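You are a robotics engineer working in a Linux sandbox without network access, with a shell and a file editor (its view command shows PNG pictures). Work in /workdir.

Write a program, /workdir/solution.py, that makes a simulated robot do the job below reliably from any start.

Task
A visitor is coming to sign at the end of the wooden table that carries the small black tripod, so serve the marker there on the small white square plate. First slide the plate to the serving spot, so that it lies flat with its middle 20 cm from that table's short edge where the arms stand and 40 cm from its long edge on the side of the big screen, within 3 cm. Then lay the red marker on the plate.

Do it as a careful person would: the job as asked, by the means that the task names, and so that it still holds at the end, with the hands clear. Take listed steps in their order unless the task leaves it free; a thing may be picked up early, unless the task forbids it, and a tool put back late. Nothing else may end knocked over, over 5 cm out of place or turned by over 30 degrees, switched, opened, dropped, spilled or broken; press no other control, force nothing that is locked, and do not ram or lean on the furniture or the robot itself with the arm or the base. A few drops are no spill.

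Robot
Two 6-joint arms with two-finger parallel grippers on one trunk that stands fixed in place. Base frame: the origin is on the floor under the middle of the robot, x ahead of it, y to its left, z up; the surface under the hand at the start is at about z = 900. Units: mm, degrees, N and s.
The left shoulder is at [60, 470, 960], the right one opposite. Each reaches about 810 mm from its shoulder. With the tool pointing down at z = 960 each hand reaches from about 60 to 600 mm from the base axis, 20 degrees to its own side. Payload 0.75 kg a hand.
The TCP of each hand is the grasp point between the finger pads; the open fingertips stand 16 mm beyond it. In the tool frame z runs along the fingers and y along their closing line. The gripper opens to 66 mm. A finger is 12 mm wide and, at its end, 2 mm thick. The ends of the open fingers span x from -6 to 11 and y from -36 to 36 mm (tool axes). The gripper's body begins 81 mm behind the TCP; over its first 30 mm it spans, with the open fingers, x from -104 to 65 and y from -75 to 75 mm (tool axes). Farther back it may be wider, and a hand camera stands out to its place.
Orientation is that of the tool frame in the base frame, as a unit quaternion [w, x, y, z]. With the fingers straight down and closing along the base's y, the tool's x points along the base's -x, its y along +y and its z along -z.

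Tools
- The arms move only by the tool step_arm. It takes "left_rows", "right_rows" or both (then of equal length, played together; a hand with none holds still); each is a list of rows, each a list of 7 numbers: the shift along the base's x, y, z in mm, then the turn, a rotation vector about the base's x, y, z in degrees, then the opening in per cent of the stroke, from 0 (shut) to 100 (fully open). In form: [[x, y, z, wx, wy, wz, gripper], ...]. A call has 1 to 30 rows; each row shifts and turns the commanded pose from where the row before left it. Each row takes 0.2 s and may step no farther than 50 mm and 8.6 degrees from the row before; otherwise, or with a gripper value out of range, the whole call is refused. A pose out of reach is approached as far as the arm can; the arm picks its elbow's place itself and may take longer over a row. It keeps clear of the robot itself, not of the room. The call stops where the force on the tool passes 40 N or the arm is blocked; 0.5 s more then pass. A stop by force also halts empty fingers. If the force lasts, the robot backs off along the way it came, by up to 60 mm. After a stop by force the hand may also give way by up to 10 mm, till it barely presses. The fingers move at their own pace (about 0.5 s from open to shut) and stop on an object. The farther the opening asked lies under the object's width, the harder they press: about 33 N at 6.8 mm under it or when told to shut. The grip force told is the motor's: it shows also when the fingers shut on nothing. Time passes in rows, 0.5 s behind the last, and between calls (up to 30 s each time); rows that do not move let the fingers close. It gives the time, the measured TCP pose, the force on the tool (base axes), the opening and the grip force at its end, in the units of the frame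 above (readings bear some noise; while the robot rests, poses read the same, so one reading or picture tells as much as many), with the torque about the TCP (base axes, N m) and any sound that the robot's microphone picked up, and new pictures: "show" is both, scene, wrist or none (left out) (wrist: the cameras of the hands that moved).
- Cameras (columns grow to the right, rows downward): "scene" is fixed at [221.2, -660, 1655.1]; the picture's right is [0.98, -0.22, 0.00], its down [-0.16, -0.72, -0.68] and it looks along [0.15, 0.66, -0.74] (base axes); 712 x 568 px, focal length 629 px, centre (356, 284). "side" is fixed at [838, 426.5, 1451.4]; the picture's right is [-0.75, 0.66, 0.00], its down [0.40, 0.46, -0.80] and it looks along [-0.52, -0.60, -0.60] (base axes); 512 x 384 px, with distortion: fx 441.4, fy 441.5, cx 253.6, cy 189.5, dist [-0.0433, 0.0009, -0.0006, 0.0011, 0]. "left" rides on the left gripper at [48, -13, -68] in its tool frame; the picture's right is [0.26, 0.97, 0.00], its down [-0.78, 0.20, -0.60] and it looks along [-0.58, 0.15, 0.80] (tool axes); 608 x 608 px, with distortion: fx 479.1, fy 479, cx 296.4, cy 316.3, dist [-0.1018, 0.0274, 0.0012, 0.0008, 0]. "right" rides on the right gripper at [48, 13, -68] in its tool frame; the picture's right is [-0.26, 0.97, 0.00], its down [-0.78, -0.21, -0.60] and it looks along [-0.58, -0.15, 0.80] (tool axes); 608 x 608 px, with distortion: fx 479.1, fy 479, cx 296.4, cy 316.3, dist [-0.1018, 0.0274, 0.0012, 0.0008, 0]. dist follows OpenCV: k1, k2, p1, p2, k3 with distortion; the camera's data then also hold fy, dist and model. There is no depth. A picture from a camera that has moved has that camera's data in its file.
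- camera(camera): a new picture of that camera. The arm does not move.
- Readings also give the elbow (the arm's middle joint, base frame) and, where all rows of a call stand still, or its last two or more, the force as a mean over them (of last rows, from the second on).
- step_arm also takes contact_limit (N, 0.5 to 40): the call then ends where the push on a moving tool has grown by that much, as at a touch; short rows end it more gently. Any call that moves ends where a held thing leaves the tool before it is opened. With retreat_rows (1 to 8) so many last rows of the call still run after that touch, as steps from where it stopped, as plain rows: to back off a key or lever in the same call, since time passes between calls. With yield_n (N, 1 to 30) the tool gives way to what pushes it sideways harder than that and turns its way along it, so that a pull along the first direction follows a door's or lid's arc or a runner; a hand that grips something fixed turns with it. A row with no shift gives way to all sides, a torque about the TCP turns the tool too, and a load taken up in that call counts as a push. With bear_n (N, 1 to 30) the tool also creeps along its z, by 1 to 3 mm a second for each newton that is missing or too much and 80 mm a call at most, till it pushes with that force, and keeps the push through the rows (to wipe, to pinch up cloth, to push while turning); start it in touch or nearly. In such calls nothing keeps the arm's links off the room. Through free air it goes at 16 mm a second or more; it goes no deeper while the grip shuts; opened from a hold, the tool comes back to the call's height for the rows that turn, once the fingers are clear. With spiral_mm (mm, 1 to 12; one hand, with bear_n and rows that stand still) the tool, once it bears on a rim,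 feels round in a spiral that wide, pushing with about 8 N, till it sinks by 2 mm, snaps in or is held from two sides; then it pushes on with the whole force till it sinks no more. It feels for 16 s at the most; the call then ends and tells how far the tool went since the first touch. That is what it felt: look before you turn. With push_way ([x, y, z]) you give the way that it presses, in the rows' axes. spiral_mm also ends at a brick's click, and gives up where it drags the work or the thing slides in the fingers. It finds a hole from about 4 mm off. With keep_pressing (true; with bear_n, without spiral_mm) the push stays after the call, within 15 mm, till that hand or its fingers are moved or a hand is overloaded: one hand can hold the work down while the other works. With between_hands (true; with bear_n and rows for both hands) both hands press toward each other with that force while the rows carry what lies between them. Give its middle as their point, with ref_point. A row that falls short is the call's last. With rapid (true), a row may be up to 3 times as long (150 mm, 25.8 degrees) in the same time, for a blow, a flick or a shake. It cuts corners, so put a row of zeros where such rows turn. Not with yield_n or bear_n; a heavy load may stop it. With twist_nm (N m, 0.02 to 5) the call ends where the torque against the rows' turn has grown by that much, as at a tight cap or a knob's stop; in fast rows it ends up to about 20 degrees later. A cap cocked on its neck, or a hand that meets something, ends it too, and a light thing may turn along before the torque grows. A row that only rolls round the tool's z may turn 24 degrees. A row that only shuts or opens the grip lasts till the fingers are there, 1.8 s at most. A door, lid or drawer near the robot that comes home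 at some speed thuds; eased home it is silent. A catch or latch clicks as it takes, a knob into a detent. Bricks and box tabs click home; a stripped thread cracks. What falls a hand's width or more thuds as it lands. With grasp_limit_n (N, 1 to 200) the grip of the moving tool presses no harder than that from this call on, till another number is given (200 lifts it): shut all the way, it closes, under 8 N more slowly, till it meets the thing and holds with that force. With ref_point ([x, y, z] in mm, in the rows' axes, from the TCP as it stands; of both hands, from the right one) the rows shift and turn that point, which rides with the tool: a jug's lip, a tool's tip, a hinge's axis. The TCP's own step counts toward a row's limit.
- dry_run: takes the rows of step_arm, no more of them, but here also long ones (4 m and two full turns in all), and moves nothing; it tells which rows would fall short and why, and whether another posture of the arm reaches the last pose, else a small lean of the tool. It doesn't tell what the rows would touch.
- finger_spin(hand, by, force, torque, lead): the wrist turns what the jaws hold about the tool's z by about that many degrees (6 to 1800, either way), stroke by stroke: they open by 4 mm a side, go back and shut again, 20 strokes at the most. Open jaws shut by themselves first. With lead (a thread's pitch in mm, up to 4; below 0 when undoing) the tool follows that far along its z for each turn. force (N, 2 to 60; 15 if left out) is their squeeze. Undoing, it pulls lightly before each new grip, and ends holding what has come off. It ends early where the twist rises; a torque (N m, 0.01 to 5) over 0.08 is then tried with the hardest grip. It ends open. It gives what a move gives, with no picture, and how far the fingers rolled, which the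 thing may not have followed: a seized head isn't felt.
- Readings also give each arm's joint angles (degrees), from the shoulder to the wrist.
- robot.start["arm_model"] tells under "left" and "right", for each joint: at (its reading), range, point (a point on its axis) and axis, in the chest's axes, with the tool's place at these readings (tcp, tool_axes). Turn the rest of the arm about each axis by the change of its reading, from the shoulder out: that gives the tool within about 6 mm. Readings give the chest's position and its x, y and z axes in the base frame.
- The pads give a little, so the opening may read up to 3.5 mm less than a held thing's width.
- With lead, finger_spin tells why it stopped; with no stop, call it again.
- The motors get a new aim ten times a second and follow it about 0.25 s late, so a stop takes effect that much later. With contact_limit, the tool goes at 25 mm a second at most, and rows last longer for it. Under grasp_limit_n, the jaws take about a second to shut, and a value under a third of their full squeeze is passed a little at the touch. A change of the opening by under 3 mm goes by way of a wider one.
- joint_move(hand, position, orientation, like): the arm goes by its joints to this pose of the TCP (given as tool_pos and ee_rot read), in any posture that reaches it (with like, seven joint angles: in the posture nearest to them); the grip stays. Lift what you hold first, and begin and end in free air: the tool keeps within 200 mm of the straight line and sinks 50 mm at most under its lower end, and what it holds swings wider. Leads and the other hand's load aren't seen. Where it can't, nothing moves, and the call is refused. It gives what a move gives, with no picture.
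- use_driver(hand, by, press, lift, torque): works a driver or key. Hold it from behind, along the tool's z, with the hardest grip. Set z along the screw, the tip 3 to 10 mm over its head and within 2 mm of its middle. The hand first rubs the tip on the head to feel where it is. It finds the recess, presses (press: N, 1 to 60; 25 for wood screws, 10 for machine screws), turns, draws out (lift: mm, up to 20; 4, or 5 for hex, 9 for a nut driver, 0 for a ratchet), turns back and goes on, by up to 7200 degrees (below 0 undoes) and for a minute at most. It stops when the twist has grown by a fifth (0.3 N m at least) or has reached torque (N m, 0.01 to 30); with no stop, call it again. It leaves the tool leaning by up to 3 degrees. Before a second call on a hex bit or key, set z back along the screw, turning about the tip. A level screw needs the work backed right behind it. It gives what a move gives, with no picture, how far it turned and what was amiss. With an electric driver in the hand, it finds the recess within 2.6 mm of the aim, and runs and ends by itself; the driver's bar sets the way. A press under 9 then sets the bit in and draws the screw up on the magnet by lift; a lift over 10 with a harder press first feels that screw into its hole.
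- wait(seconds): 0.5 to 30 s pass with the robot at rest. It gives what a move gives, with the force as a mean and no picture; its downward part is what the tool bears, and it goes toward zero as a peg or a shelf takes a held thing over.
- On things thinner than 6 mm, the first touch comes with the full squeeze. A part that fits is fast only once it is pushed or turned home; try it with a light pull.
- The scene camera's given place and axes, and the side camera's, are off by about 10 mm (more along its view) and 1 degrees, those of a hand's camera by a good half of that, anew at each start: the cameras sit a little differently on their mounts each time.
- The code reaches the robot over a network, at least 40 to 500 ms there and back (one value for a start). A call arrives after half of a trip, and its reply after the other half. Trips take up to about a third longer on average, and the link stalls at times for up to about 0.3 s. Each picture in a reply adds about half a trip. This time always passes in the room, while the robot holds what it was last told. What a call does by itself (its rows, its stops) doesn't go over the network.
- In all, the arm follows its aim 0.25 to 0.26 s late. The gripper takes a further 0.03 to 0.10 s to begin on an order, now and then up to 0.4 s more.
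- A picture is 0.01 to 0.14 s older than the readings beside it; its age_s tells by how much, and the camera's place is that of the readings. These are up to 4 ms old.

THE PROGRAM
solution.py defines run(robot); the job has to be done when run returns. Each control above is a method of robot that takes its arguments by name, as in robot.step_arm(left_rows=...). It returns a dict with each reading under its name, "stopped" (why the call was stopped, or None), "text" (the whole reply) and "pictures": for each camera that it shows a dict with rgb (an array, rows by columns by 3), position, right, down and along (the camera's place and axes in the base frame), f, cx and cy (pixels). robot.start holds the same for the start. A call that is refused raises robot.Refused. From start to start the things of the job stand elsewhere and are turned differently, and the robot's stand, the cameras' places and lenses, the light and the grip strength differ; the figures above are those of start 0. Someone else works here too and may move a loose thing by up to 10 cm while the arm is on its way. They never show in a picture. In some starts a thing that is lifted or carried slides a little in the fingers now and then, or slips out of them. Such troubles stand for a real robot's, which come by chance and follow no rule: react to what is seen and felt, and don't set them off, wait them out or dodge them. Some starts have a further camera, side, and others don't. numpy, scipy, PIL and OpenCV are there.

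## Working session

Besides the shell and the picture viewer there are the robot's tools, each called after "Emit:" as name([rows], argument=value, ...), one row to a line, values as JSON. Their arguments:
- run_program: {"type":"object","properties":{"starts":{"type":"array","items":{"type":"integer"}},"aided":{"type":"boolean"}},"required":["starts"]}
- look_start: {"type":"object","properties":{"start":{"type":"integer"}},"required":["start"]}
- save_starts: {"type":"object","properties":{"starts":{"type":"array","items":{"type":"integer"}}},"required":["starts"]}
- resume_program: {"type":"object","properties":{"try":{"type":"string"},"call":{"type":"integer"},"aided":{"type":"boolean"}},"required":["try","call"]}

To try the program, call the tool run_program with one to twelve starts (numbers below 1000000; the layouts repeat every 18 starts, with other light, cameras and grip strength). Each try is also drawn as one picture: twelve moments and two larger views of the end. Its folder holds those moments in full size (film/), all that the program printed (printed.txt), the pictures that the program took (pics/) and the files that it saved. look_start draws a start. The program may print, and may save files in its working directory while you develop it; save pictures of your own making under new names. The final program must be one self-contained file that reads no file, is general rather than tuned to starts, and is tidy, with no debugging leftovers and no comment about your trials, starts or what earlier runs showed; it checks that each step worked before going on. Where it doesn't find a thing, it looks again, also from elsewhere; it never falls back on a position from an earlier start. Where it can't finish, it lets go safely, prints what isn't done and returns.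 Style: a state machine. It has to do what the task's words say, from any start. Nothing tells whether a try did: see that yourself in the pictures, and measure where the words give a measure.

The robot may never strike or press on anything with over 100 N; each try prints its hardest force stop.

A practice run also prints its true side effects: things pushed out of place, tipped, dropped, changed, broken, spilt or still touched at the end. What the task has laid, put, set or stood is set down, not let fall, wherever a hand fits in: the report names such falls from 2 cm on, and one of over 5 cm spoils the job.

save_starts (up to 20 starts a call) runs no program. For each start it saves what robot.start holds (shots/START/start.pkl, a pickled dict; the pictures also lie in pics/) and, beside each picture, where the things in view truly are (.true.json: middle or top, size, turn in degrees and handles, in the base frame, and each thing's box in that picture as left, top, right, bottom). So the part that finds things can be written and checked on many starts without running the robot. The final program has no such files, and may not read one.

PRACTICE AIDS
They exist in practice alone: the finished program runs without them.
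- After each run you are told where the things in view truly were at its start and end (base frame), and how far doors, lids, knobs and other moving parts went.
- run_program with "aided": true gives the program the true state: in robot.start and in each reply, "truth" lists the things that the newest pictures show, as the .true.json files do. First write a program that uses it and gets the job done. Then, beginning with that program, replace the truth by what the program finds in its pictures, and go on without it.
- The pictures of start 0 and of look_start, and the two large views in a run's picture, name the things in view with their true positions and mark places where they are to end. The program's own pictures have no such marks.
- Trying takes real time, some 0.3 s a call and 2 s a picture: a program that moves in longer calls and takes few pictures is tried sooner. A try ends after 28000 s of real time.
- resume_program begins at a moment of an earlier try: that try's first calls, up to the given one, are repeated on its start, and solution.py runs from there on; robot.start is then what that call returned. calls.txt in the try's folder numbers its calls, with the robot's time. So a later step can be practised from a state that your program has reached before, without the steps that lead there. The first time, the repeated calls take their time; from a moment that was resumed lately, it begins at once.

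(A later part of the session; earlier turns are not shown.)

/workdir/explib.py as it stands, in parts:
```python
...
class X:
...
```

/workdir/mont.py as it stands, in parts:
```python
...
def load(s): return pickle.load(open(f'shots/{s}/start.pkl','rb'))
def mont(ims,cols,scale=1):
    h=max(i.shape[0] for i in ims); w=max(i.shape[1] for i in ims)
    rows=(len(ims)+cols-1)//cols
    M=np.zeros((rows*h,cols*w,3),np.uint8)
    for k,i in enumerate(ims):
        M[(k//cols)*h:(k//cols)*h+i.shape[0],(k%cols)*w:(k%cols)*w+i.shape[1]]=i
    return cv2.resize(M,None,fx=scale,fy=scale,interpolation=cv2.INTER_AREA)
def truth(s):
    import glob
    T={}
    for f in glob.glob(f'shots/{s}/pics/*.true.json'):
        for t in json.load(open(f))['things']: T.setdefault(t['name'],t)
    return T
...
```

View /workdir/pics/t.png

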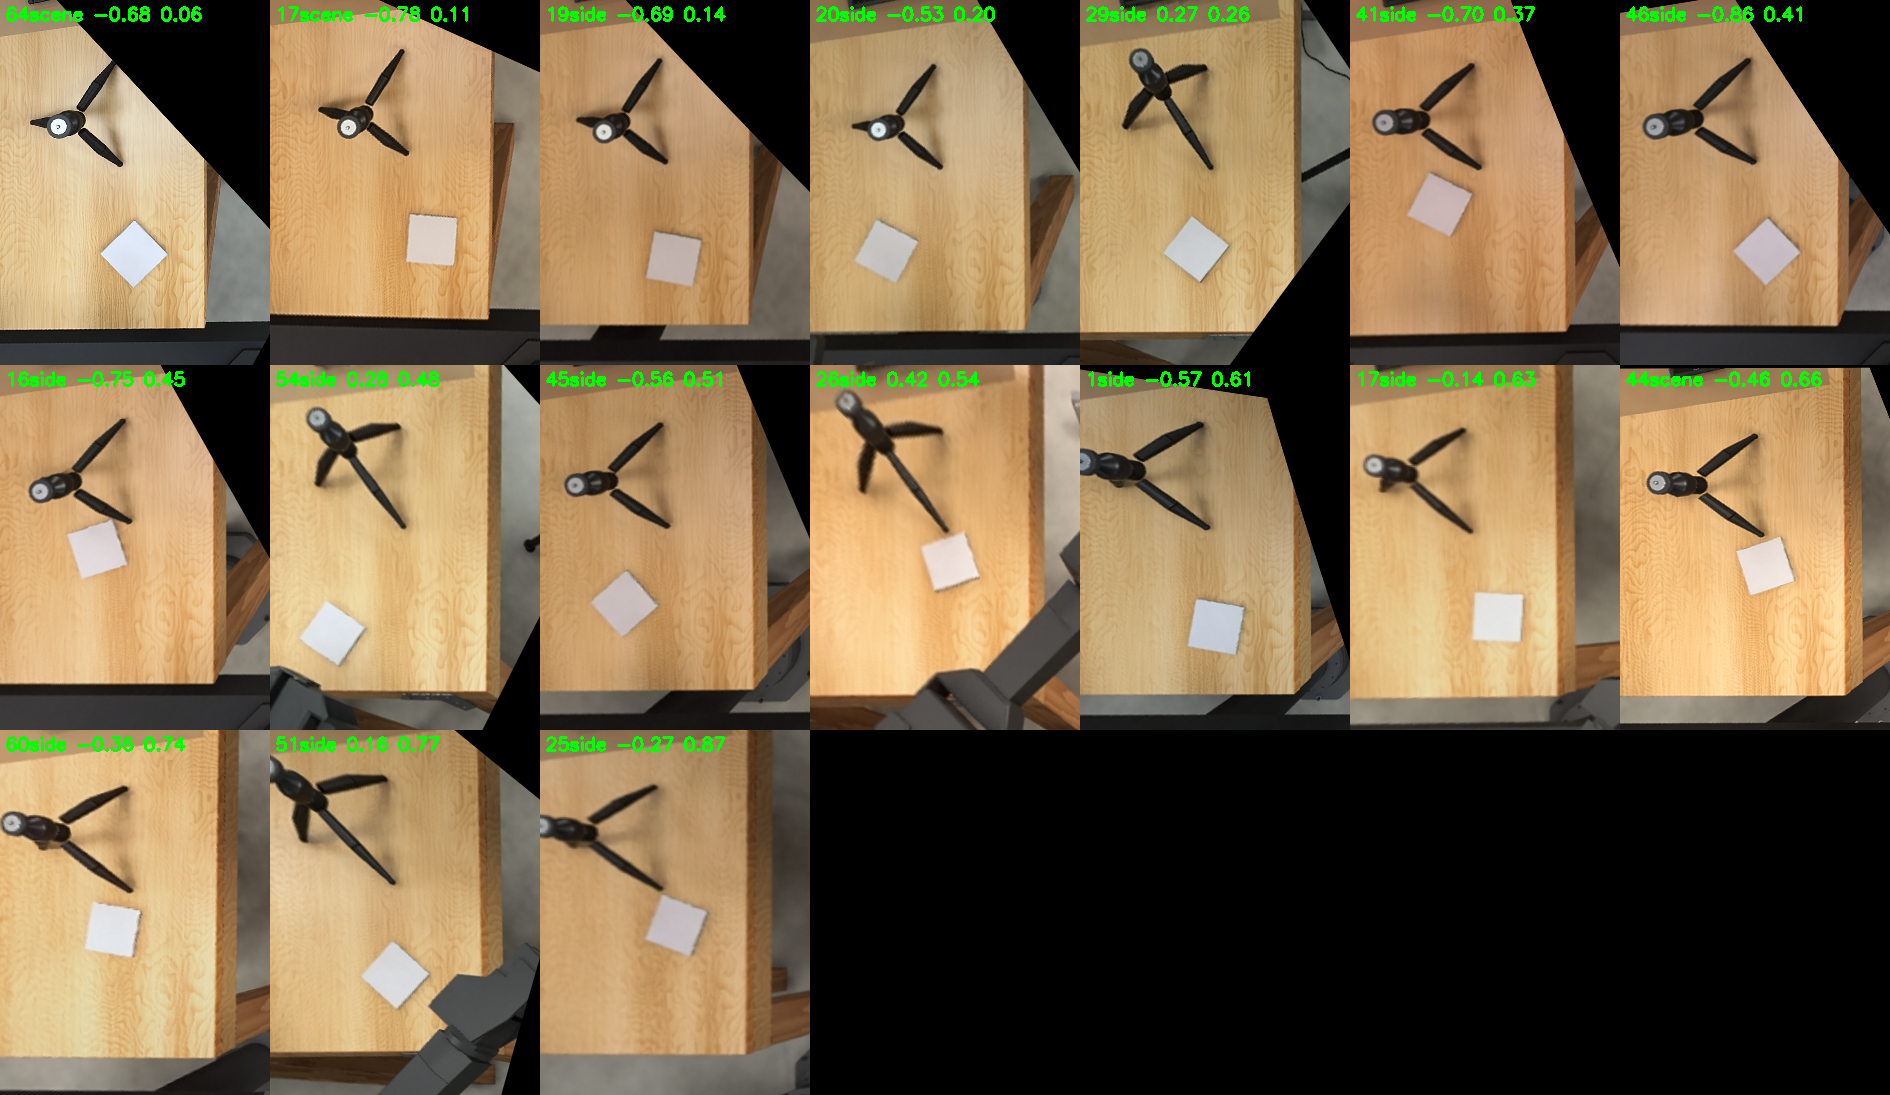

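```bash
cd /workdir; mkdir -p src; cat > src/a_vision.py <<'E'
"""Slide the white plate to the serving spot and lay the red marker on it.

Lengths are in mm and angles in degrees, in the robot's base frame.
"""
from collections import namedtuple

import cv2
import numpy as np
from scipy.optimize import least_squares
from scipy.spatial.transform import Rotation

# The job: the spot lies this far from the table's near (short) edge and from its long edge on
# the side of the big screen, which is the robot's right.
FROM_NEAR_EDGE, FROM_SCREEN_EDGE = 200.0, 400.0
SPOT_TOLERANCE = 30.0

# The things.
TABLE_Z = 900.0
PLATE_SIDE, PLATE_THICKNESS = 95.0, 6.0
PLATE_Z = TABLE_Z + PLATE_THICKNESS
BARREL_LENGTH, CAP_LENGTH, MARKER_RADIUS = 90.0, 30.0, 7.5
MARKER_HALF = (BARREL_LENGTH + CAP_LENGTH) / 2

# The part of the table's plane that is searched: x range, y range.
SEARCH_AREA = ((120.0, 960.0), (-680.0, 520.0))
UP = np.array([0.0, 0.0, 1.0])

Plate = namedtuple("Plate", "centre yaw")
Marker = namedtuple("Marker", "centre yaw ends")  # yaw points from the cap to the tail
Edge = namedtuple("Edge", "points normal")


def direction(angle):
    return np.array([np.cos(np.radians(angle)), np.sin(np.radians(angle))])


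def bearing(vector):
    return float(np.degrees(np.arctan2(vector[1], vector[0])))


def wrap(angle, period=360.0):
    return (angle + period / 2) % period - period / 2


def distance(a, b):
    return float(np.linalg.norm(np.asarray(a)[:2] - np.asarray(b)[:2]))


def at_height(xy, z):
    xy = np.asarray(xy, float)[..., :2]
    return np.concatenate([xy, np.broadcast_to(z, xy.shape[:-1])[..., None]], -1)


def grid(x_range, y_range, step):
    xs, ys = np.arange(*x_range, step), np.arange(*y_range, step)
    return np.stack(np.meshgrid(xs, ys, indexing="ij"), -1)


# ---------------------------------------------------------------------------------- seeing


class View:
    """One picture with the place of its camera."""

    def __init__(self, picture):
        self.rgb = np.asarray(picture["rgb"], np.float32)
        self.position = np.array(picture["position"], float)
        self.axes = np.array([picture[k] for k in ("right", "down", "along")], float).T
        self.focal = np.array([picture["f"], picture.get("fy", picture["f"])], float)
        self.middle = np.array([picture["cx"], picture["cy"]], float)
        self.dist = np.array(picture.get("dist", np.zeros(5)), float)
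        self.wood_warmth, self.wood_light = self._wood_colour()

    def correct(self, change):
        """Shifts the camera by change[:3] and turns it by change[3:]."""
        self.position = self.position + change[:3]
        self.axes = Rotation.from_rotvec(change[3:], degrees=True).as_matrix() @ self.axes

    def pixels(self, points):
        local = (points - self.position) @ self.axes
        depth = np.maximum(local[..., 2], 1e-3)
        x, y = local[..., 0] / depth, local[..., 1] / depth
        hidden = x * x + y * y > 1.5
        x, y = np.where(hidden, 0, x), np.where(hidden, 0, y)
        r2 = x * x + y * y
        k1, k2, p1, p2, k3 = self.dist
        radial = 1 + r2 * (k1 + r2 * (k2 + r2 * k3))
        bent = np.stack([x * radial + 2 * p1 * x * y + p2 * (r2 + 2 * x * x),
                         y * radial + 2 * p2 * x * y + p1 * (r2 + 2 * y * y)], -1)
        return np.where(hidden[..., None], -10.0, bent * self.focal + self.middle)

    def rays(self, pixels):
        """Directions, in the camera's axes, in which these pixels look."""
        bent = (np.asarray(pixels, float).reshape(-1, 1, 2) - self.middle) / self.focal
        flat = cv2.undistortPoints(bent, np.eye(3), self.dist).reshape(-1, 2)
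        return np.column_stack([flat, np.ones(len(flat))])

    def colours(self, xy, z):
        """Warmth (red over blue) and lightness, both 1 on average wood, and where they are seen."""
        uv = self.pixels(at_height(xy, z)).astype(np.float32)
        height, width = self.rgb.shape[:2]
        seen = np.all((uv >= 1) & (uv <= [width - 2, height - 2]), -1)
        rgb = cv2.remap(self.rgb, uv[..., 0], uv[..., 1], cv2.INTER_LINEAR) + 1
        return rgb, seen

    def shades(self, xy, z):
        rgb, seen = self.colours(xy, z)
        total = rgb.sum(-1)
        warmth = (rgb[..., 0] - rgb[..., 2]) / total
        return warmth / self.wood_warmth, total / self.wood_light, seen

    def _wood_colour(self):
        rgb = self.rgb[::4, ::4].reshape(-1, 3) + 1
        total = rgb.sum(1)
        warmth = (rgb[:, 0] - rgb[:, 2]) / total
        wood = (total > 0.6 * np.percentile(total, 97)) & (warmth > 0.1)
        if wood.sum() < 50:
            return 0.2, float(np.percentile(total, 90))
        return float(np.median(warmth[wood])), float(np.median(total[wood]))


def square_template(yaw, step):
    """Masks of the plate's face and of a band round it."""
    reach = step * np.ceil(0.9 * PLATE_SIDE / step)
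    cells = grid((-reach, reach + step / 2), (-reach, reach + step / 2), step)
    out = np.maximum(abs(cells @ direction(yaw)), abs(cells @ direction(yaw + 90))) - PLATE_SIDE / 2
    face = np.clip(0.5 - out / step, 0, 1)
    band = np.clip(0.5 - (out - 14) / step, 0, 1) - face
    return face.astype(np.float32), band.astype(np.float32)


def find_plate(view, area=SEARCH_AREA, least_seen=0.5):
    """Fits a white square that has wood round it. Dark things may hide a part of it."""
    step = 3.0
    cells = grid(*area, step)
    warmth, light, seen = view.shades(cells, PLATE_Z)
    shown = (seen & (light > 0.5)).astype(np.float32)
    white = shown * np.clip((0.65 - warmth) / 0.3, 0, 1) * np.clip((light - 0.65) / 0.2, 0, 1)
    other = shown - white
    best = None
    for yaw in range(0, 90, 5):
        face, band = square_template(yaw, step)
        sums = [cv2.filter2D(image, -1, mask / face.sum(), borderType=cv2.BORDER_CONSTANT)
                for image in (white, other) for mask in (face, band)]
        white_face, white_band, other_face, other_band = sums
        score = white_face - 2 * other_face - 2 * white_band + 0.3 * other_band
        k = np.unravel_index(np.argmax(score), score.shape)
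        if best is None or score[k] > best[0]:
            best = score[k], Plate(cells[k], float(yaw)), [float(s[k]) for s in sums]
    _, plate, (white_face, white_band, other_face, other_band) = best
    if white_face < least_seen or other_face > 0.3 * white_face or white_band > 0.5 * other_band:
        return None
    return plate


def plate_outline(view, plate):
    """Points on each of the plate's four sides, as this view shows them."""
    sides = []
    across = np.arange(-12.0, 12.1, 0.5)
    for k in range(4):
        out, along = direction(plate.yaw + 90 * k), direction(plate.yaw + 90 * k + 90)
        rim = plate.centre + out * PLATE_SIDE / 2 + np.arange(-32.0, 33, 4)[:, None] * along
        z = TABLE_Z if (view.position[:2] - rim[0]) @ out > 0 else PLATE_Z
        warmth, light, seen = view.shades(rim[:, None] + across[:, None] * out, z)
        inner, outer = warmth[:, :8].mean(1), warmth[:, -8:].mean(1)
        clear = seen.all(1) & (light.min(1) > 0.4) & (outer - inner > 0.3)
        part = np.clip((outer[:, None] - warmth) / np.maximum(outer - inner, 0.3)[:, None], 0, 1)
        offset = across[0] - 0.25 + 0.5 * np.clip(2 * part - 0.5, 0, 1).sum(1)
        sides.append(at_height(rim + offset[:, None] * out, z)[clear])
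    return sides


def find_marker(view, area=SEARCH_AREA, rests_on=TABLE_Z):
    """Finds the red barrel, and which of its ends bears the black cap."""
    step, z = 1.5, rests_on + MARKER_RADIUS
    cells = grid(*area, step)
    rgb, seen = view.colours(cells, z)
    r, g, b = np.moveaxis(rgb, -1, 0)
    red = seen & (r > 1.7 * g) & (r - g > 35) & (abs(g - b) < 0.22 * (r - b))
    red = cv2.morphologyEx(red.astype(np.uint8), cv2.MORPH_CLOSE, np.ones((3, 3)))
    count, labels, stats, _ = cv2.connectedComponentsWithStats(red)
    for k in 1 + np.argsort(-stats[1:, cv2.CC_STAT_AREA])[:4]:
        spots = cells[labels == k]
        if len(spots) * step ** 2 < 300:
            break
        middle = spots.mean(0)
        axis, side = np.linalg.svd(spots - middle, full_matrices=False)[2]
        width = np.sqrt(12) * np.std((spots - middle) @ side)
        core = spots[abs((spots - middle) @ side) < 3]
        if not 7 < width < 32 or len(core) < 20:
            continue
        ends = middle + np.percentile((core - middle) @ axis, [0.5, 99.5])[:, None] * axis
        if not 0.7 * BARREL_LENGTH < distance(*ends) < 1.3 * BARREL_LENGTH:
            continue
        beyond = np.stack([ends[0] - np.arange(8.0, 24, 2)[:, None] * axis,
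                           ends[1] + np.arange(8.0, 24, 2)[:, None] * axis])
        _, light, seen_beyond = view.shades(beyond, z)
        light = np.where(seen_beyond, light, 0.5).mean(1)
        if light[1] < light[0]:
            ends, axis = ends[::-1], -axis
        return Marker(ends.mean(0) - axis * CAP_LENGTH / 2, bearing(axis), ends)
    return None


def find_edge(view, outward):
    """Finds the straight edge of the table top that faces about this bearing, or None."""
    step, strip = 2.0, 3
    centre = np.mean(SEARCH_AREA, 1)
    best = None
    span = [np.ptp(r) / 2 for r in SEARCH_AREA]
    for turn in np.arange(-12.0, 12.1, 1.0):
        out, along = direction(outward + turn), direction(outward + turn + 90)
        depth, length = abs(direction(outward)) @ span, abs(direction(outward + 90)) @ span
        local = grid((-0.2 * depth, depth), (-length, length), step)[:, ::4]
        cells = centre + local[..., :1] * out + local[..., 1:] * along
        warmth, light, seen = view.shades(cells, TABLE_Z)
        wood = seen & (warmth > 0.55) & (light > 0.7)
        ends = wood[:-2 * strip] & seen[2 * strip:] & (
            (warmth[2 * strip:] < 0.6 * warmth[:-2 * strip]) |
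            (light[2 * strip:] < 0.85 * light[:-2 * strip]))
        beyond = np.cumsum(wood[::-1], 0)[::-1]
        beyond = np.vstack([beyond[strip + 30:], np.zeros((30 - strip, wood.shape[1]))])
        score = (ends * (beyond < 15)).sum(1) - (beyond > 40).sum(1)
        score = np.convolve(score, np.ones(5) / 5, "same")
        k = int(np.argmax(score))
        if best is None or score[k] > best[0]:
            best = score[k], cells[k + strip][ends[k] & (beyond[k] < 15)], out
    score, points, out = best
    if score < 12:
        return None
    points = trace_edge(view, points, out)
    # From outside, the slab's darker side shows as well: the top ends at the inner step.
    slant = (view.position[:2] - points.mean(0)) @ out / (view.position[2] - TABLE_Z)
    if slant > 0.05:
        inward = np.arange(0.0, 75 * slant + 12, 1.0)
        light = view.shades(points[:, None] - inward[:, None] * out, TABLE_Z)[1]
        gain = np.median(light[:, 8:] / light[:, :-8], 0)
        if gain[2:].max() > 1.12:
            peak = 2 + int(np.argmax(gain[2:]))
            if peak > 2:
                points = trace_edge(view, points - (peak + 4) * out, out)
    if len(points) < 12:
        return None
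    return Edge(at_height(points, TABLE_Z), out)


def trace_edge(view, points, out):
    """Moves points onto the nearest step in colour and keeps those that lie on one line."""
    across = np.arange(-7.0, 7.1, 0.5)
    rgb, _ = view.colours(points[:, None] + across[:, None] * out, TABLE_Z)
    change = np.linalg.norm(rgb[:, 4:] - rgb[:, :-4], axis=-1) ** 4 + 1e-6
    points = points + (change @ across[2:-2] / change.sum(1))[:, None] * out
    keep = np.ones(len(points), bool)
    for limit in (4.0, 2.5, 1.5):
        if keep.sum() < 3:
            break
        middle = points[keep].mean(0)
        normal = np.linalg.svd(points[keep] - middle, full_matrices=False)[2][1]
        keep = abs((points - middle) @ normal) < limit
    return points[keep] if keep.sum() >= 3 else points[:1]
E
cat > ev1.py <<'E'
import sys,time; sys.path.insert(0,'src')
from mont import load,truth,mont
from a_vision import *
E=[];t0=time.time()
for s in range(int(sys.argv[1]),int(sys.argv[2])):
    d=load(s);T=truth(s);t=T['maple table top']['top']; cx=t[0]-150; cy=t[1]-240
    pc=np.array(T['coaster with transfer']['centre'][:2]); mc=np.array(T['red marker']['centre'][:2])-15*direction(16)
    for c in ['scene','side']:
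        v=View(d['pictures'][c])
        p=find_plate(v); m=find_marker(v); n=find_edge(v,180); r=find_edge(v,-90)
        msg=''
        if p is None or distance(p.centre,pc)>35: msg+=f' plate {p}'
        if m is None or distance(m.centre,mc)>35 or abs(wrap(m.yaw-16))>5: msg+=f' marker {m and (m.centre-mc,m.yaw)}'
        if n is None or abs(n.points[:,0].mean()-cx)>30: msg+=f' near {n and n.points[:,0].mean()-cx}'
        if r is None or abs(r.points[:,1].mean()-cy)>30: msg+=f' right {r and r.points[:,1].mean()-cy}'
        if p and n and r:
            def dd(e):
                P=e.points[:,:2]; mu=P.mean(0); nn=np.linalg.svd(P-mu)[2][1]; return abs((p.centre-mu)@nn)
            e=np.array([dd(n)-(pc[0]-cx),dd(r)-(pc[1]-cy)]); E.append(e)
            if abs(e).max()>10: msg+=f' rel {e.round(1)} n={len(n.points)},{len(r.points)}'
        if msg: print(s,c,msg)
E=np.array(E);print(len(E),E.mean(0),E.std(0),time.time()-t0)
E
python3 ev1.py 0 78
```

```text
9 scene  plate Plate(centre=array([ 441., -161.]), yaw=40.0) near -44.23056409807185 rel [10.4  7. ] n=100,68
18 scene  rel [ -3.8 -16.7] n=91,60
19 scene  right -37.88448298050906
23 scene  plate Plate(centre=array([ 465., -263.]), yaw=60.0) marker (array([-35.87337346, -37.16891323]), 17.432248229708588) near -54.42776327284844 right -77.1873208754289 rel [16.9 20.5] n=104,64
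25 scene  marker (array([-10.60864141,  40.39836829]), 18.45291205992079)
28 scene  plate Plate(centre=array([ 441., -224.]), yaw=45.0) marker (array([ 29.28011754, -34.10433202]), 16.710689340152843) near 51.92466900223076
31 side  marker (array([27.31299632, 30.53041303]), 17.429690501148364)
32 scene  rel [ 5.2 10.5] n=103,72
39 scene  right -30.63111429633051
44 scene  marker (array([-22.19612641, -38.18524954]), 16.261793998648553)
52 side  right -32.480973902080734
57 scene  near -38.177732930813136
60 scene  right -40.105578122793474
62 scene  right -35.32462520258758 rel [13.4 10.4] n=104,69
65 scene  plate Plate(centre=array([ 483., -239.]), yaw=50.0) marker (array([-24.84644554,  33.09173453]), 13.72849663914308) near -47.19859876976062 rel [13.6  7.6] n=116,44
73 scene  plate Plate(centre=array([ 468., -224.]), yaw=80.0) near 39.74834983213697
156 [ 0.44012581 -0.42430404] [3.79999746 4.26326053] 130.30060124397278
```

```bash
cd /workdir; cat > t.py <<'E'
import sys; sys.path.insert(0,'src')
import geo
from mont import load,truth,mont
from a_vision import *
ims=[]
for s in [23,18,62,65]:
    d=load(s);T=truth(s);t=T['maple table top']['top']; cx=t[0]-150; cy=t[1]-240
    p=d['pictures']['scene']; v=View(p); im=p['rgb'][:,:,::-1].copy()
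    print(s,p['position'],p['f'],p['along'])
    for e in (find_edge(v,180),find_edge(v,-90)):
        for q in v.pixels(e.points): cv2.circle(im,tuple(q.round().astype(int)),1,(255,0,0),-1)
    for sd in plate_outline(v,find_plate(v)):
        for q in v.pixels(sd): cv2.circle(im,tuple(q.round().astype(int)),0,(255,0,0),-1)
    cv2.polylines(im,[v.pixels(np.array([[cx+500,cy,900],[cx,cy,900],[cx,cy+740,900]])).astype(np.int32)],False,(0,255,0),1)
    for th in json.load(open(f'shots/{s}/pics/000_scene.true.json'))['things'] if (json:=__import__('json')) else []:
        if th['name'] in('coaster with transfer','red marker'): b=th['box']; cv2.rectangle(im,b[:2],b[2:],(255,0,255),1)
    ims.append(im)
cv2.imwrite('pics/t.png',mont(ims,2,0.9))
E
sed -i 's/^import geo/import geo,json/; s/ if (json:=__import__(.json.)) else \[\]//' t.py; python3 t.py
```

```text
23 [1046.1  646.7 1617.4] 780.3 [-0.5398 -0.6222 -0.5669]
18 [ 791.6  380.5 1548.8] 656.9 [-0.4578 -0.5345 -0.7104]
62 [ 850.5  429.1 1567.2] 594.8 [-0.4665 -0.5525 -0.6907]
65 [ 928.2 -583.7 1553. ] 636.1 [-0.4263  0.584  -0.6908]
```

View /workdir/pics/t.png

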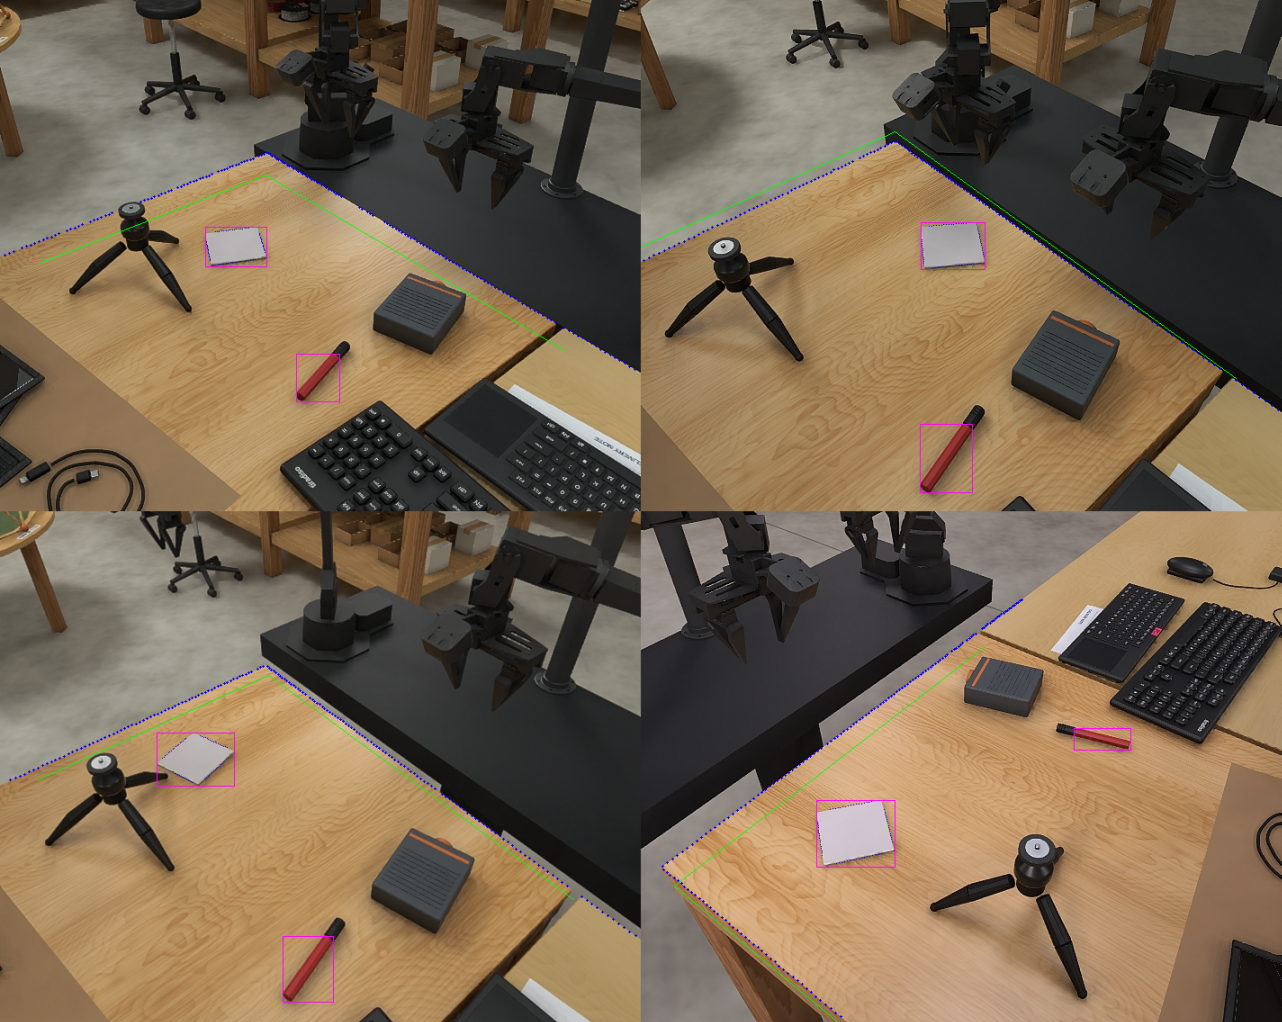

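```bash
cd /workdir; cat > src/b_survey.py <<'E'


def line_ends(points):
    """Two points that stand for a straight run of points."""
    middle = points.mean(0)
    along = np.linalg.svd(points - middle, full_matrices=False)[2][0]
    return middle + np.std((points - middle) @ along) * np.array([[-1.0], [1.0]]) * along


class Sighting:
    """What one view shows of the table's edges, the plate and the marker."""

    def __init__(self, name, view):
        self.name, self.view = name, view
        self.near, self.screen = find_edge(view, 180), find_edge(view, -90)
        self.plate, self.marker = find_plate(view), find_marker(view)


def solve_survey(sightings):
    """Corrects the cameras so that they agree on one square-cornered table, one square plate and
    one marker. Returns the serving spot, its uncertainty and each camera's correction."""
    near = [s.near for s in sightings if s.near]
    screen = [s.screen for s in sightings if s.screen]
    plates = [s.plate for s in sightings if s.plate]
    markers = [s.marker for s in sightings if s.marker]
    if not (near and screen and plates):
        return None
    marker = markers[0] if markers else Marker(np.zeros(2), 0.0, None)
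    # Unknowns: the spot and the table's turn, the plate's pose, the marker's pose, then per view
    # a shift, a turn and how much blur swells the plate.
    guess = np.r_[near[0].points[:, 0].mean() + FROM_NEAR_EDGE,
                  screen[0].points[:, 1].mean() + FROM_SCREEN_EDGE, 0.0,
                  plates[0].centre, plates[0].yaw, marker.centre, marker.yaw,
                  np.zeros(7 * len(sightings))]
    spread = [np.full(9, 300.0)]
    # A measurement says: this point lies so far (offset) from that thing, along this bearing.
    measurements = []
    for k, s in enumerate(sightings):
        in_hand = s.name in SHOULDER
        spread.append([6, 6, 6, 2, 2, 2, 0.6] if in_hand else [10, 10, 10, 0.8, 0.8, 0.8, 0.6])

        def measure(points, thing, turn, offset, error):
            for point in points:
                measurements.append((k, *point, thing, turn, offset, error))

        for edge, turn, offset in ((s.near, 180, FROM_NEAR_EDGE), (s.screen, -90, FROM_SCREEN_EDGE)):
            if edge:
                measure(line_ends(edge.points), 0, turn, offset, 1.0)
        if s.plate:
            quarter = 90 * round((s.plate.yaw - plates[0].yaw) / 90)
            for side, points in enumerate(plate_outline(s.view, s.plate)):
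                if len(points) >= 6:
                    measure(line_ends(points), 1, quarter + 90 * side, PLATE_SIDE / 2, 0.6)
        if s.marker and abs(wrap(s.marker.yaw - marker.yaw)) < 30:
            ends = at_height(s.marker.ends, TABLE_Z + MARKER_RADIUS)
            measure(ends, 2, 90, 0.0, 1.5)
            measure(ends[:1], 2, 0, CAP_LENGTH - MARKER_HALF, 4.0)
            measure(ends[1:], 2, 0, MARKER_HALF, 4.0)
    spread = np.concatenate(spread)
    table = np.array(measurements)
    which, thing = table[:, 0].astype(int), table[:, 4].astype(int)
    points, turn, offset, error = table[:, 1:4], table[:, 5], table[:, 6], table[:, 7]
    cameras = np.array([s.view.position for s in sightings])[which]

    def misfit(unknown):
        pose, change = unknown[:9].reshape(3, 3)[thing], unknown[9:].reshape(-1, 7)[which]
        origin = cameras + change[:, :3]
        rays = Rotation.from_rotvec(change[:, 3:6], degrees=True).apply(points - cameras)
        hits = origin + rays * ((points[:, 2] - origin[:, 2]) / rays[:, 2])[:, None]
        found = ((hits[:, :2] - pose[:, :2]) * direction(pose[:, 2] + turn).T).sum(1)
        off = (found - offset - change[:, 6] * (thing == 1)) / error
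        return np.r_[off / (1 + (off / 3) ** 2) ** 0.25, (unknown - guess) / spread]

    fit = least_squares(misfit, guess, x_scale="jac")
    doubt = np.sqrt(np.diag(np.linalg.inv(fit.jac.T @ fit.jac))[:2]).max()
    changes = fit.x[9:].reshape(-1, 7)[:, :6]
    return fit.x[:2], doubt, {s.name: c for s, c in zip(sightings, changes)}, fit
E
cat > ev2.py <<'E'
import sys,time,pickle,os,copy
from mont import load,truth,mont
SHOULDER={'left':0,'right':0}
exec(open('src/a_vision.py').read()+open('src/b_survey.py').read())
def true_change(s,pc,pyaw,mc,goal):
    v=s.view; M=[]
    for e,n,o in ((s.near,180,200),(s.screen,-90,400)):
        if e: M+=[(p,goal,n,o,.7) for p in line_ends(e.points)]
    if s.plate:
        q=90*round((s.plate.yaw-pyaw)/90)
        for k,pts in enumerate(plate_outline(v,s.plate)):
            if len(pts)>=6: M+=[(p,pc,pyaw+q+90*k,47.5,1) for p in line_ends(pts)]
    if s.marker:
        e=at_height(s.marker.ends,907.5); M+=[(e[0],mc,106,0,1),(e[1],mc,106,0,1),(e[0],mc,16,-30,3),(e[1],mc,16,60,3)]
    def f(c):
        R=Rotation.from_rotvec(c[3:],degrees=True); o=v.position+c[:3]; r=[]
        for p,ctr,n,off,sg in M:
            d=R.apply(p-v.position); h=o+d*(p[2]-o[2])/d[2]; r.append(((h[:2]-ctr)@direction(n)-off)/sg)
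        return np.r_[r,c/([12,12,12,1.2,1.2,1.2] if s.name not in SHOULDER else [8,8,8,3,3,3])]
    r=least_squares(f,np.zeros(6)); return r.x,r.cost
def remap(v,c_true,c_est,X):
    a=copy.copy(v);a.correct(c_true); b=copy.copy(v);b.correct(c_est)
    d=b.axes@(a.axes.T@(X-a.position)); return (b.position+d*(X[2]-b.position[2])/d[2])[:2]
if __name__=='__main__':
  if not os.path.exists('sight.pkl') or len(sys.argv)>1:
    S={}
    for s in range(78):
        S[s]={c:Sighting(c,View(p)) for c,p in load(s)['pictures'].items()}
        for q in S[s].values(): q.view.rgb=q.view.rgb.astype(np.uint8)
    pickle.dump(S,open('sight.pkl','wb'))
  S=pickle.load(open('sight.pkl','rb'))
  res={};TC={c:[] for c in ['scene','side','left','right']}
  for s in range(78):
    for q in S[s].values(): q.view.rgb=q.view.rgb.astype(np.float32)
    T=truth(s);t=T['maple table top']['top']; goal=np.array([t[0]+50,t[1]+160.])
    pc=np.array(T['coaster with transfer']['centre'][:2]); mc=np.array(T['red marker']['centre'][:2])-15*direction(16)
    tc={}
    for c,q in S[s].items():
        tc[c],cost=true_change(q,pc,T['coaster with transfer']['yaw'],mc,goal)
        if c in('scene','side') or (c=='right' and q.plate) or (c=='left' and q.marker and q.near): TC[c].append(tc[c])
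        if cost>20: print('cost',s,c,round(cost),[x is not None for x in (q.near,q.screen,q.plate,q.marker)])
    for combo in [('scene',),('scene','left','right'),('scene','side'),('scene','side','left','right')]:
        spot,doubt,ch,fit=solve_survey([S[s][c] for c in combo])
        est=np.mean([remap(S[s][c].view,tc[c],ch[c],at_height(goal,906.)) for c in combo if c in('scene','side')],0)
        res.setdefault(combo,[]).append([np.linalg.norm(est-spot),np.linalg.norm(spot-goal),doubt,fit.cost])
  for c,r in res.items():
    r=np.array(r); print(c,'rel err rms %.1f max %.1f (%d) | abs rms %.1f max %.1f (%d)| doubt %.1f max %.1f cost max %.1f'%(np.sqrt((r[:,0]**2).mean()),r[:,0].max(),r[:,0].argmax(),np.sqrt((r[:,1]**2).mean()),r[:,1].max(),r[:,1].argmax(),r[:,2].mean(),r[:,2].max(),r[:,3].max()))
  for c,x in TC.items(): print(c,len(x),np.mean(x,0).round(1),np.std(x,0).round(1))
  for c in ['left','right']: print(c,[sum(getattr(S[s][c],a) is not None for s in S) for a in('near','screen','plate','marker')])
E
time python3 ev2.py
```

```text
cost 0 left 1673 [False, True, False, True]
cost 3 side 22 [True, True, True, True]
cost 5 left 1736 [True, True, False, True]
cost 6 left 1698 [True, True, False, True]
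cost 12 right 138 [False, True, False, False]
cost 15 left 1653 [True, True, False, True]
cost 23 scene 21 [True, True, True, True]
cost 23 left 1575 [True, True, False, True]
cost 25 left 2359 [True, True, False, True]
cost 30 right 132 [False, True, False, False]
cost 30 left 1791 [False, True, False, True]
cost 30 side 28 [True, True, True, True]
cost 32 left 1630 [False, True, False, True]
cost 33 left 1556 [True, True, False, True]
cost 38 left 1073 [False, True, False, True]
cost 47 left 2262 [True, True, False, True]
cost 51 left 1862 [True, True, False, True]
cost 54 left 1582 [True, True, False, True]
cost 56 left 2841 [True, False, False, True]
cost 58 left 1725 [False, True, False, True]
cost 63 left 1840 [True, True, False, True]
cost 64 left 1536 [True, True, False, True]
cost 69 left 1594 [True, True, False, True]
cost 71 side 41 [True, True, True, True]
cost 77 left 1487 [True, True, False, True]
('scene',) rel err rms 7.8 max 20.2 (35) | abs rms 26.2 max 51.1 (41)| doubt 16.8 max 21.8 cost max 11.1
('scene', 'left', 'right') rel err rms 16.0 max 53.1 (25) | abs rms 34.8 max 162.8 (30)| doubt 8.7 max 12.4 cost max 953.8
('scene', 'side') rel err rms 3.5 max 10.6 (25) | abs rms 13.7 max 33.1 (70)| doubt 10.0 max 13.0 cost max 26.3
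('scene', 'side', 'left', 'right') rel err rms 6.8 max 35.6 (25) | abs rms 22.6 max 104.4 (25)| doubt 6.3 max 9.4 cost max 994.9
scene 78 [ 6.3  1.9  2.4  0.   0.2 -0.1] [8.1 8.  9.6 0.6 0.6 0.6]
side 78 [ 5.2 -0.5  1.9  0.   0.1 -0.2] [7.4 5.1 5.7 0.4 0.4 0.4]
left 68 [ 21.8  55.3   1.3 -12.4   4.9   1. ] [ 73.8 119.9  33.7  26.9  10.5   3.2]
right 43 [-1.7 -1.3  0.4 -0.4 -0.4  0.5] [4.1 5.3 5.2 1.2 1.6 2.7]
left [68, 18, 0, 78]
right [31, 40, 43, 0]
real	4m37.826s
user	4m26.992s
sys	0m7.198s
```

```bash
cd /workdir; cat > ev3.py <<'E'
from ev2 import *
import __main__; __main__.Sighting=Sighting; __main__.View=View; __main__.Plate=Plate; __main__.Marker=Marker; __main__.Edge=Edge
S=pickle.load(open('sight.pkl','rb'))
R={}
for s in range(78):
    T=truth(s);t=T['maple table top']['top']; goal=np.array([t[0]+50,t[1]+160.])
    pc=np.array(T['coaster with transfer']['centre'][:2]); mc=np.array(T['red marker']['centre'][:2])-15*direction(16); py=T['coaster with transfer']['yaw']
    for c in ['scene','side']:
        q=S[s][c]; v=q.view; v.rgb=v.rgb.astype(np.float32)
        ch,cost=true_change(q,pc,py,mc,goal); v.correct(ch)
        p=find_plate(v,((pc[0]-120,pc[0]+120),(pc[1]-120,pc[1]+120)))
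        qq=90*round((p.yaw-py)/90); off=[];fac=[]
        for k,pts in enumerate(plate_outline(v,p)):
            n=direction(py+qq+90*k)
            off.append(np.mean((pts[:,:2]-pc)@n)-47.5 if len(pts)>5 else np.nan); fac.append((v.position[:2]-pc)@n/(v.position[2]-900))
        for k in (0,1): R.setdefault('size',[]).append((abs(fac[k]),off[k]+off[k+2],c=='side'))
        for k in range(4): R.setdefault('side',[]).append((fac[k],off[k]))
        m=find_marker(v,((mc[0]-120,mc[0]+120),(mc[1]-120,mc[1]+120)))
        R.setdefault('marker',[]).append(np.r_[(m.ends-mc)@direction(16),(m.ends-mc)@direction(106)])
        for nm,e,n,o in (('near',q.near,180,200),('screen',q.screen,-90,400)):
            P=np.array([remap(View.__new__(View) if 0 else vv,np.zeros(6),ch,x) for vv in [copy.copy(v)] for _ in [vv.correct(np.r_[-ch[:3],-ch[3:]])] for x in line_ends(e.points)])
            R.setdefault(nm,[]).append((P-goal)@direction(n)-o)
A=np.array(R['size']);A=A[~np.isnan(A[:,1])]
for sd in (0,1):
  for lo,hi in [(0,.2),(.2,.4),(.4,.7),(.7,1),(1,2)]:
    m=(A[:,0]>=lo)&(A[:,0]<hi)&(A[:,2]==sd); print(sd,lo,m.sum(),A[m,1].mean().round(2),A[m,1].std().round(2))
for k in ['marker','near','screen']: print(k,np.mean(R[k],0).round(2),np.std(R[k],0).round(2))
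E
python3 ev3.py
```

```text
0 0 31 0.29 0.28
0 0.2 23 -0.64 0.56
0 0.4 47 -1.56 0.55
0 0.7 38 -2.77 0.58
0 1 14 -3.35 0.4
1 0 27 0.46 0.49
1 0.2 21 -0.19 0.49
1 0.4 57 -1.33 0.61
1 0.7 35 -2.41 0.76
1 1 16 -3.63 1.11
marker [-30.37  62.36   0.61   0.26] [1.63 2.24 0.66 0.62]
near [-0.11 -0.02] [0.34 0.38]
screen [-0.12 -0.1 ] [0.45 0.29]
```

```bash
cd /workdir; python3 - <<'E'
s=open('src/a_vision.py').read()
s=s.replace("z = TABLE_Z if (view.position[:2] - rim[0]) @ out > 0 else PLATE_Z","faces_camera = (view.position[:2] - rim[0]) @ out > 0\n        z = PLATE_Z - faces_camera * PLATE_THICKNESS / 2")
open('src/a_vision.py','w').write(s)
s=open('ev2.py').read()
s=s.replace("    for q in S[s].values(): q.view.rgb=q.view.rgb.astype(np.float32)\n","    for q in S[s].values():\n        q.view.rgb=q.view.rgb.astype(np.float32)\n        if q.name in SHOULDER: q.near=q.screen=None\n")
open('ev2.py','w').write(s)
E
time python3 ev2.py
```

```text
cost 3 side 20 [True, True, True, True]
('scene',) rel err rms 3.2 max 8.2 (28) | abs rms 15.3 max 35.8 (69)| doubt 16.6 max 21.7 cost max 3.9
('scene', 'left', 'right') rel err rms 3.3 max 7.1 (28) | abs rms 7.5 max 20.4 (60)| doubt 10.3 max 15.9 cost max 7.6
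('scene', 'side') rel err rms 1.9 max 5.4 (51) | abs rms 9.0 max 24.5 (69)| doubt 10.0 max 12.9 cost max 9.5
('scene', 'side', 'left', 'right') rel err rms 2.0 max 5.0 (51) | abs rms 5.8 max 14.8 (60)| doubt 7.5 max 11.1 cost max 14.8
scene 78 [ 3.4  2.   2.1  0.   0.1 -0. ] [7.7 7.9 9.4 0.6 0.6 0.6]
side 78 [ 2.9 -0.1  1.9 -0.   0.  -0.2] [5.7 4.9 5.3 0.4 0.4 0.4]
left 0 nan nan
right 43 [ 0.1 -0.1  0.4 -0.5 -0.2  0.2] [3.1 2.7 3.8 1.  1.4 2.3]
left [0, 0, 0, 78]
right [0, 0, 43, 0]
numpy/_core/fromnumeric.py:3860: RuntimeWarning: Mean of empty slice.
  return _methods._mean(a, axis=axis, dtype=dtype,
numpy/_core/_methods.py:144: RuntimeWarning: invalid value encountered in scalar divide
  ret = ret.dtype.type(ret / rcount)
numpy/_core/_methods.py:222: RuntimeWarning: Degrees of freedom <= 0 for slice
  ret = _var(a, axis=axis, dtype=dtype, out=out, ddof=ddof,
numpy/_core/_methods.py:180: RuntimeWarning: invalid value encountered in divide
  arrmean = um.true_divide(arrmean, div, out=arrmean,
numpy/_core/_methods.py:214: RuntimeWarning: invalid value encountered in scalar divide
  ret = ret.dtype.type(ret / rcount)

real	0m10.110s
user	0m9.446s
sys	0m0.825s
```

```bash
cd /workdir; cat > t.py <<'E'
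import sys; sys.path.insert(0,'src')
from mont import load,truth,mont
from a_vision import *
def q2R(q): return Rotation.from_quat([q[1],q[2],q[3],q[0]]).as_matrix()
ims=[];TP={'left':[],'right':[]}
for s in range(78):
  d=load(s)
  for h in TP:
    p=d['pictures'][h]; v=View(p); R=q2R(d[h+'_ee_rot']); t=np.array(d[h+'_tool_pos'])
    nom=v.pixels(t+np.array([[6,-33,16],[6,33,16]])@R.T)
    dark=(cv2.GaussianBlur(v.rgb.sum(2),(0,0),1.0)<0.4*v.wood_light).astype(np.uint8)
    dark=cv2.morphologyEx(dark,cv2.MORPH_OPEN,np.ones((3,3)))
    n,lab=cv2.connectedComponents(dark); out=[]
    for sg,nm in zip((-1,1),nom):
        seed=v.pixels(t+np.array([8,sg*37,0])@R.T)
        seed=np.clip(seed,2,605).astype(int)
        l=lab[seed[1],seed[0]]
        if l==0: out.append([np.nan]*2); continue
        P=np.argwhere(lab==l)[:,::-1]; P=P[np.linalg.norm(P-nm,axis=1)<110]
        if len(P)==0: out.append([np.nan]*2); continue
        ahead=nm-v.pixels(t+np.array([6,sg*40,6])@R.T); ahead/=np.linalg.norm(ahead)
        ahead=ahead+[0,-1]
        out.append(P[np.argmax(P@ahead)])
    TP[h].append(np.r_[out[0],out[1]])
    if s in (1,3,4,5) :
        im=p['rgb'][:,:,::-1].copy()
        for q in nom: cv2.circle(im,tuple(q.astype(int)),3,(0,255,0),1)
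        for q in out:
            if not np.isnan(q[0]): cv2.circle(im,tuple(np.array(q).astype(int)),3,(0,0,255),1)
        ims.append(im[100:450])
    if s==0: print(h,nom.round())
for h in TP: print(h,np.nanmedian(TP[h],0),np.nanstd(TP[h],0).round(),np.isnan(TP[h]).sum(0))
cv2.imwrite('pics/t.png',mont(ims,4,0.7))
E
python3 t.py
```

```text
left [[136. 201.]
 [457. 277.]]
right [[135. 277.]
 [459. 200.]]
left [131. 182. 467. 254.] [39. 17. 51. 35.] [5 5 7 7]
right [127.5 260.5 465.5 178. ] [20. 14. 22. 15.] [4 4 6 6]
```

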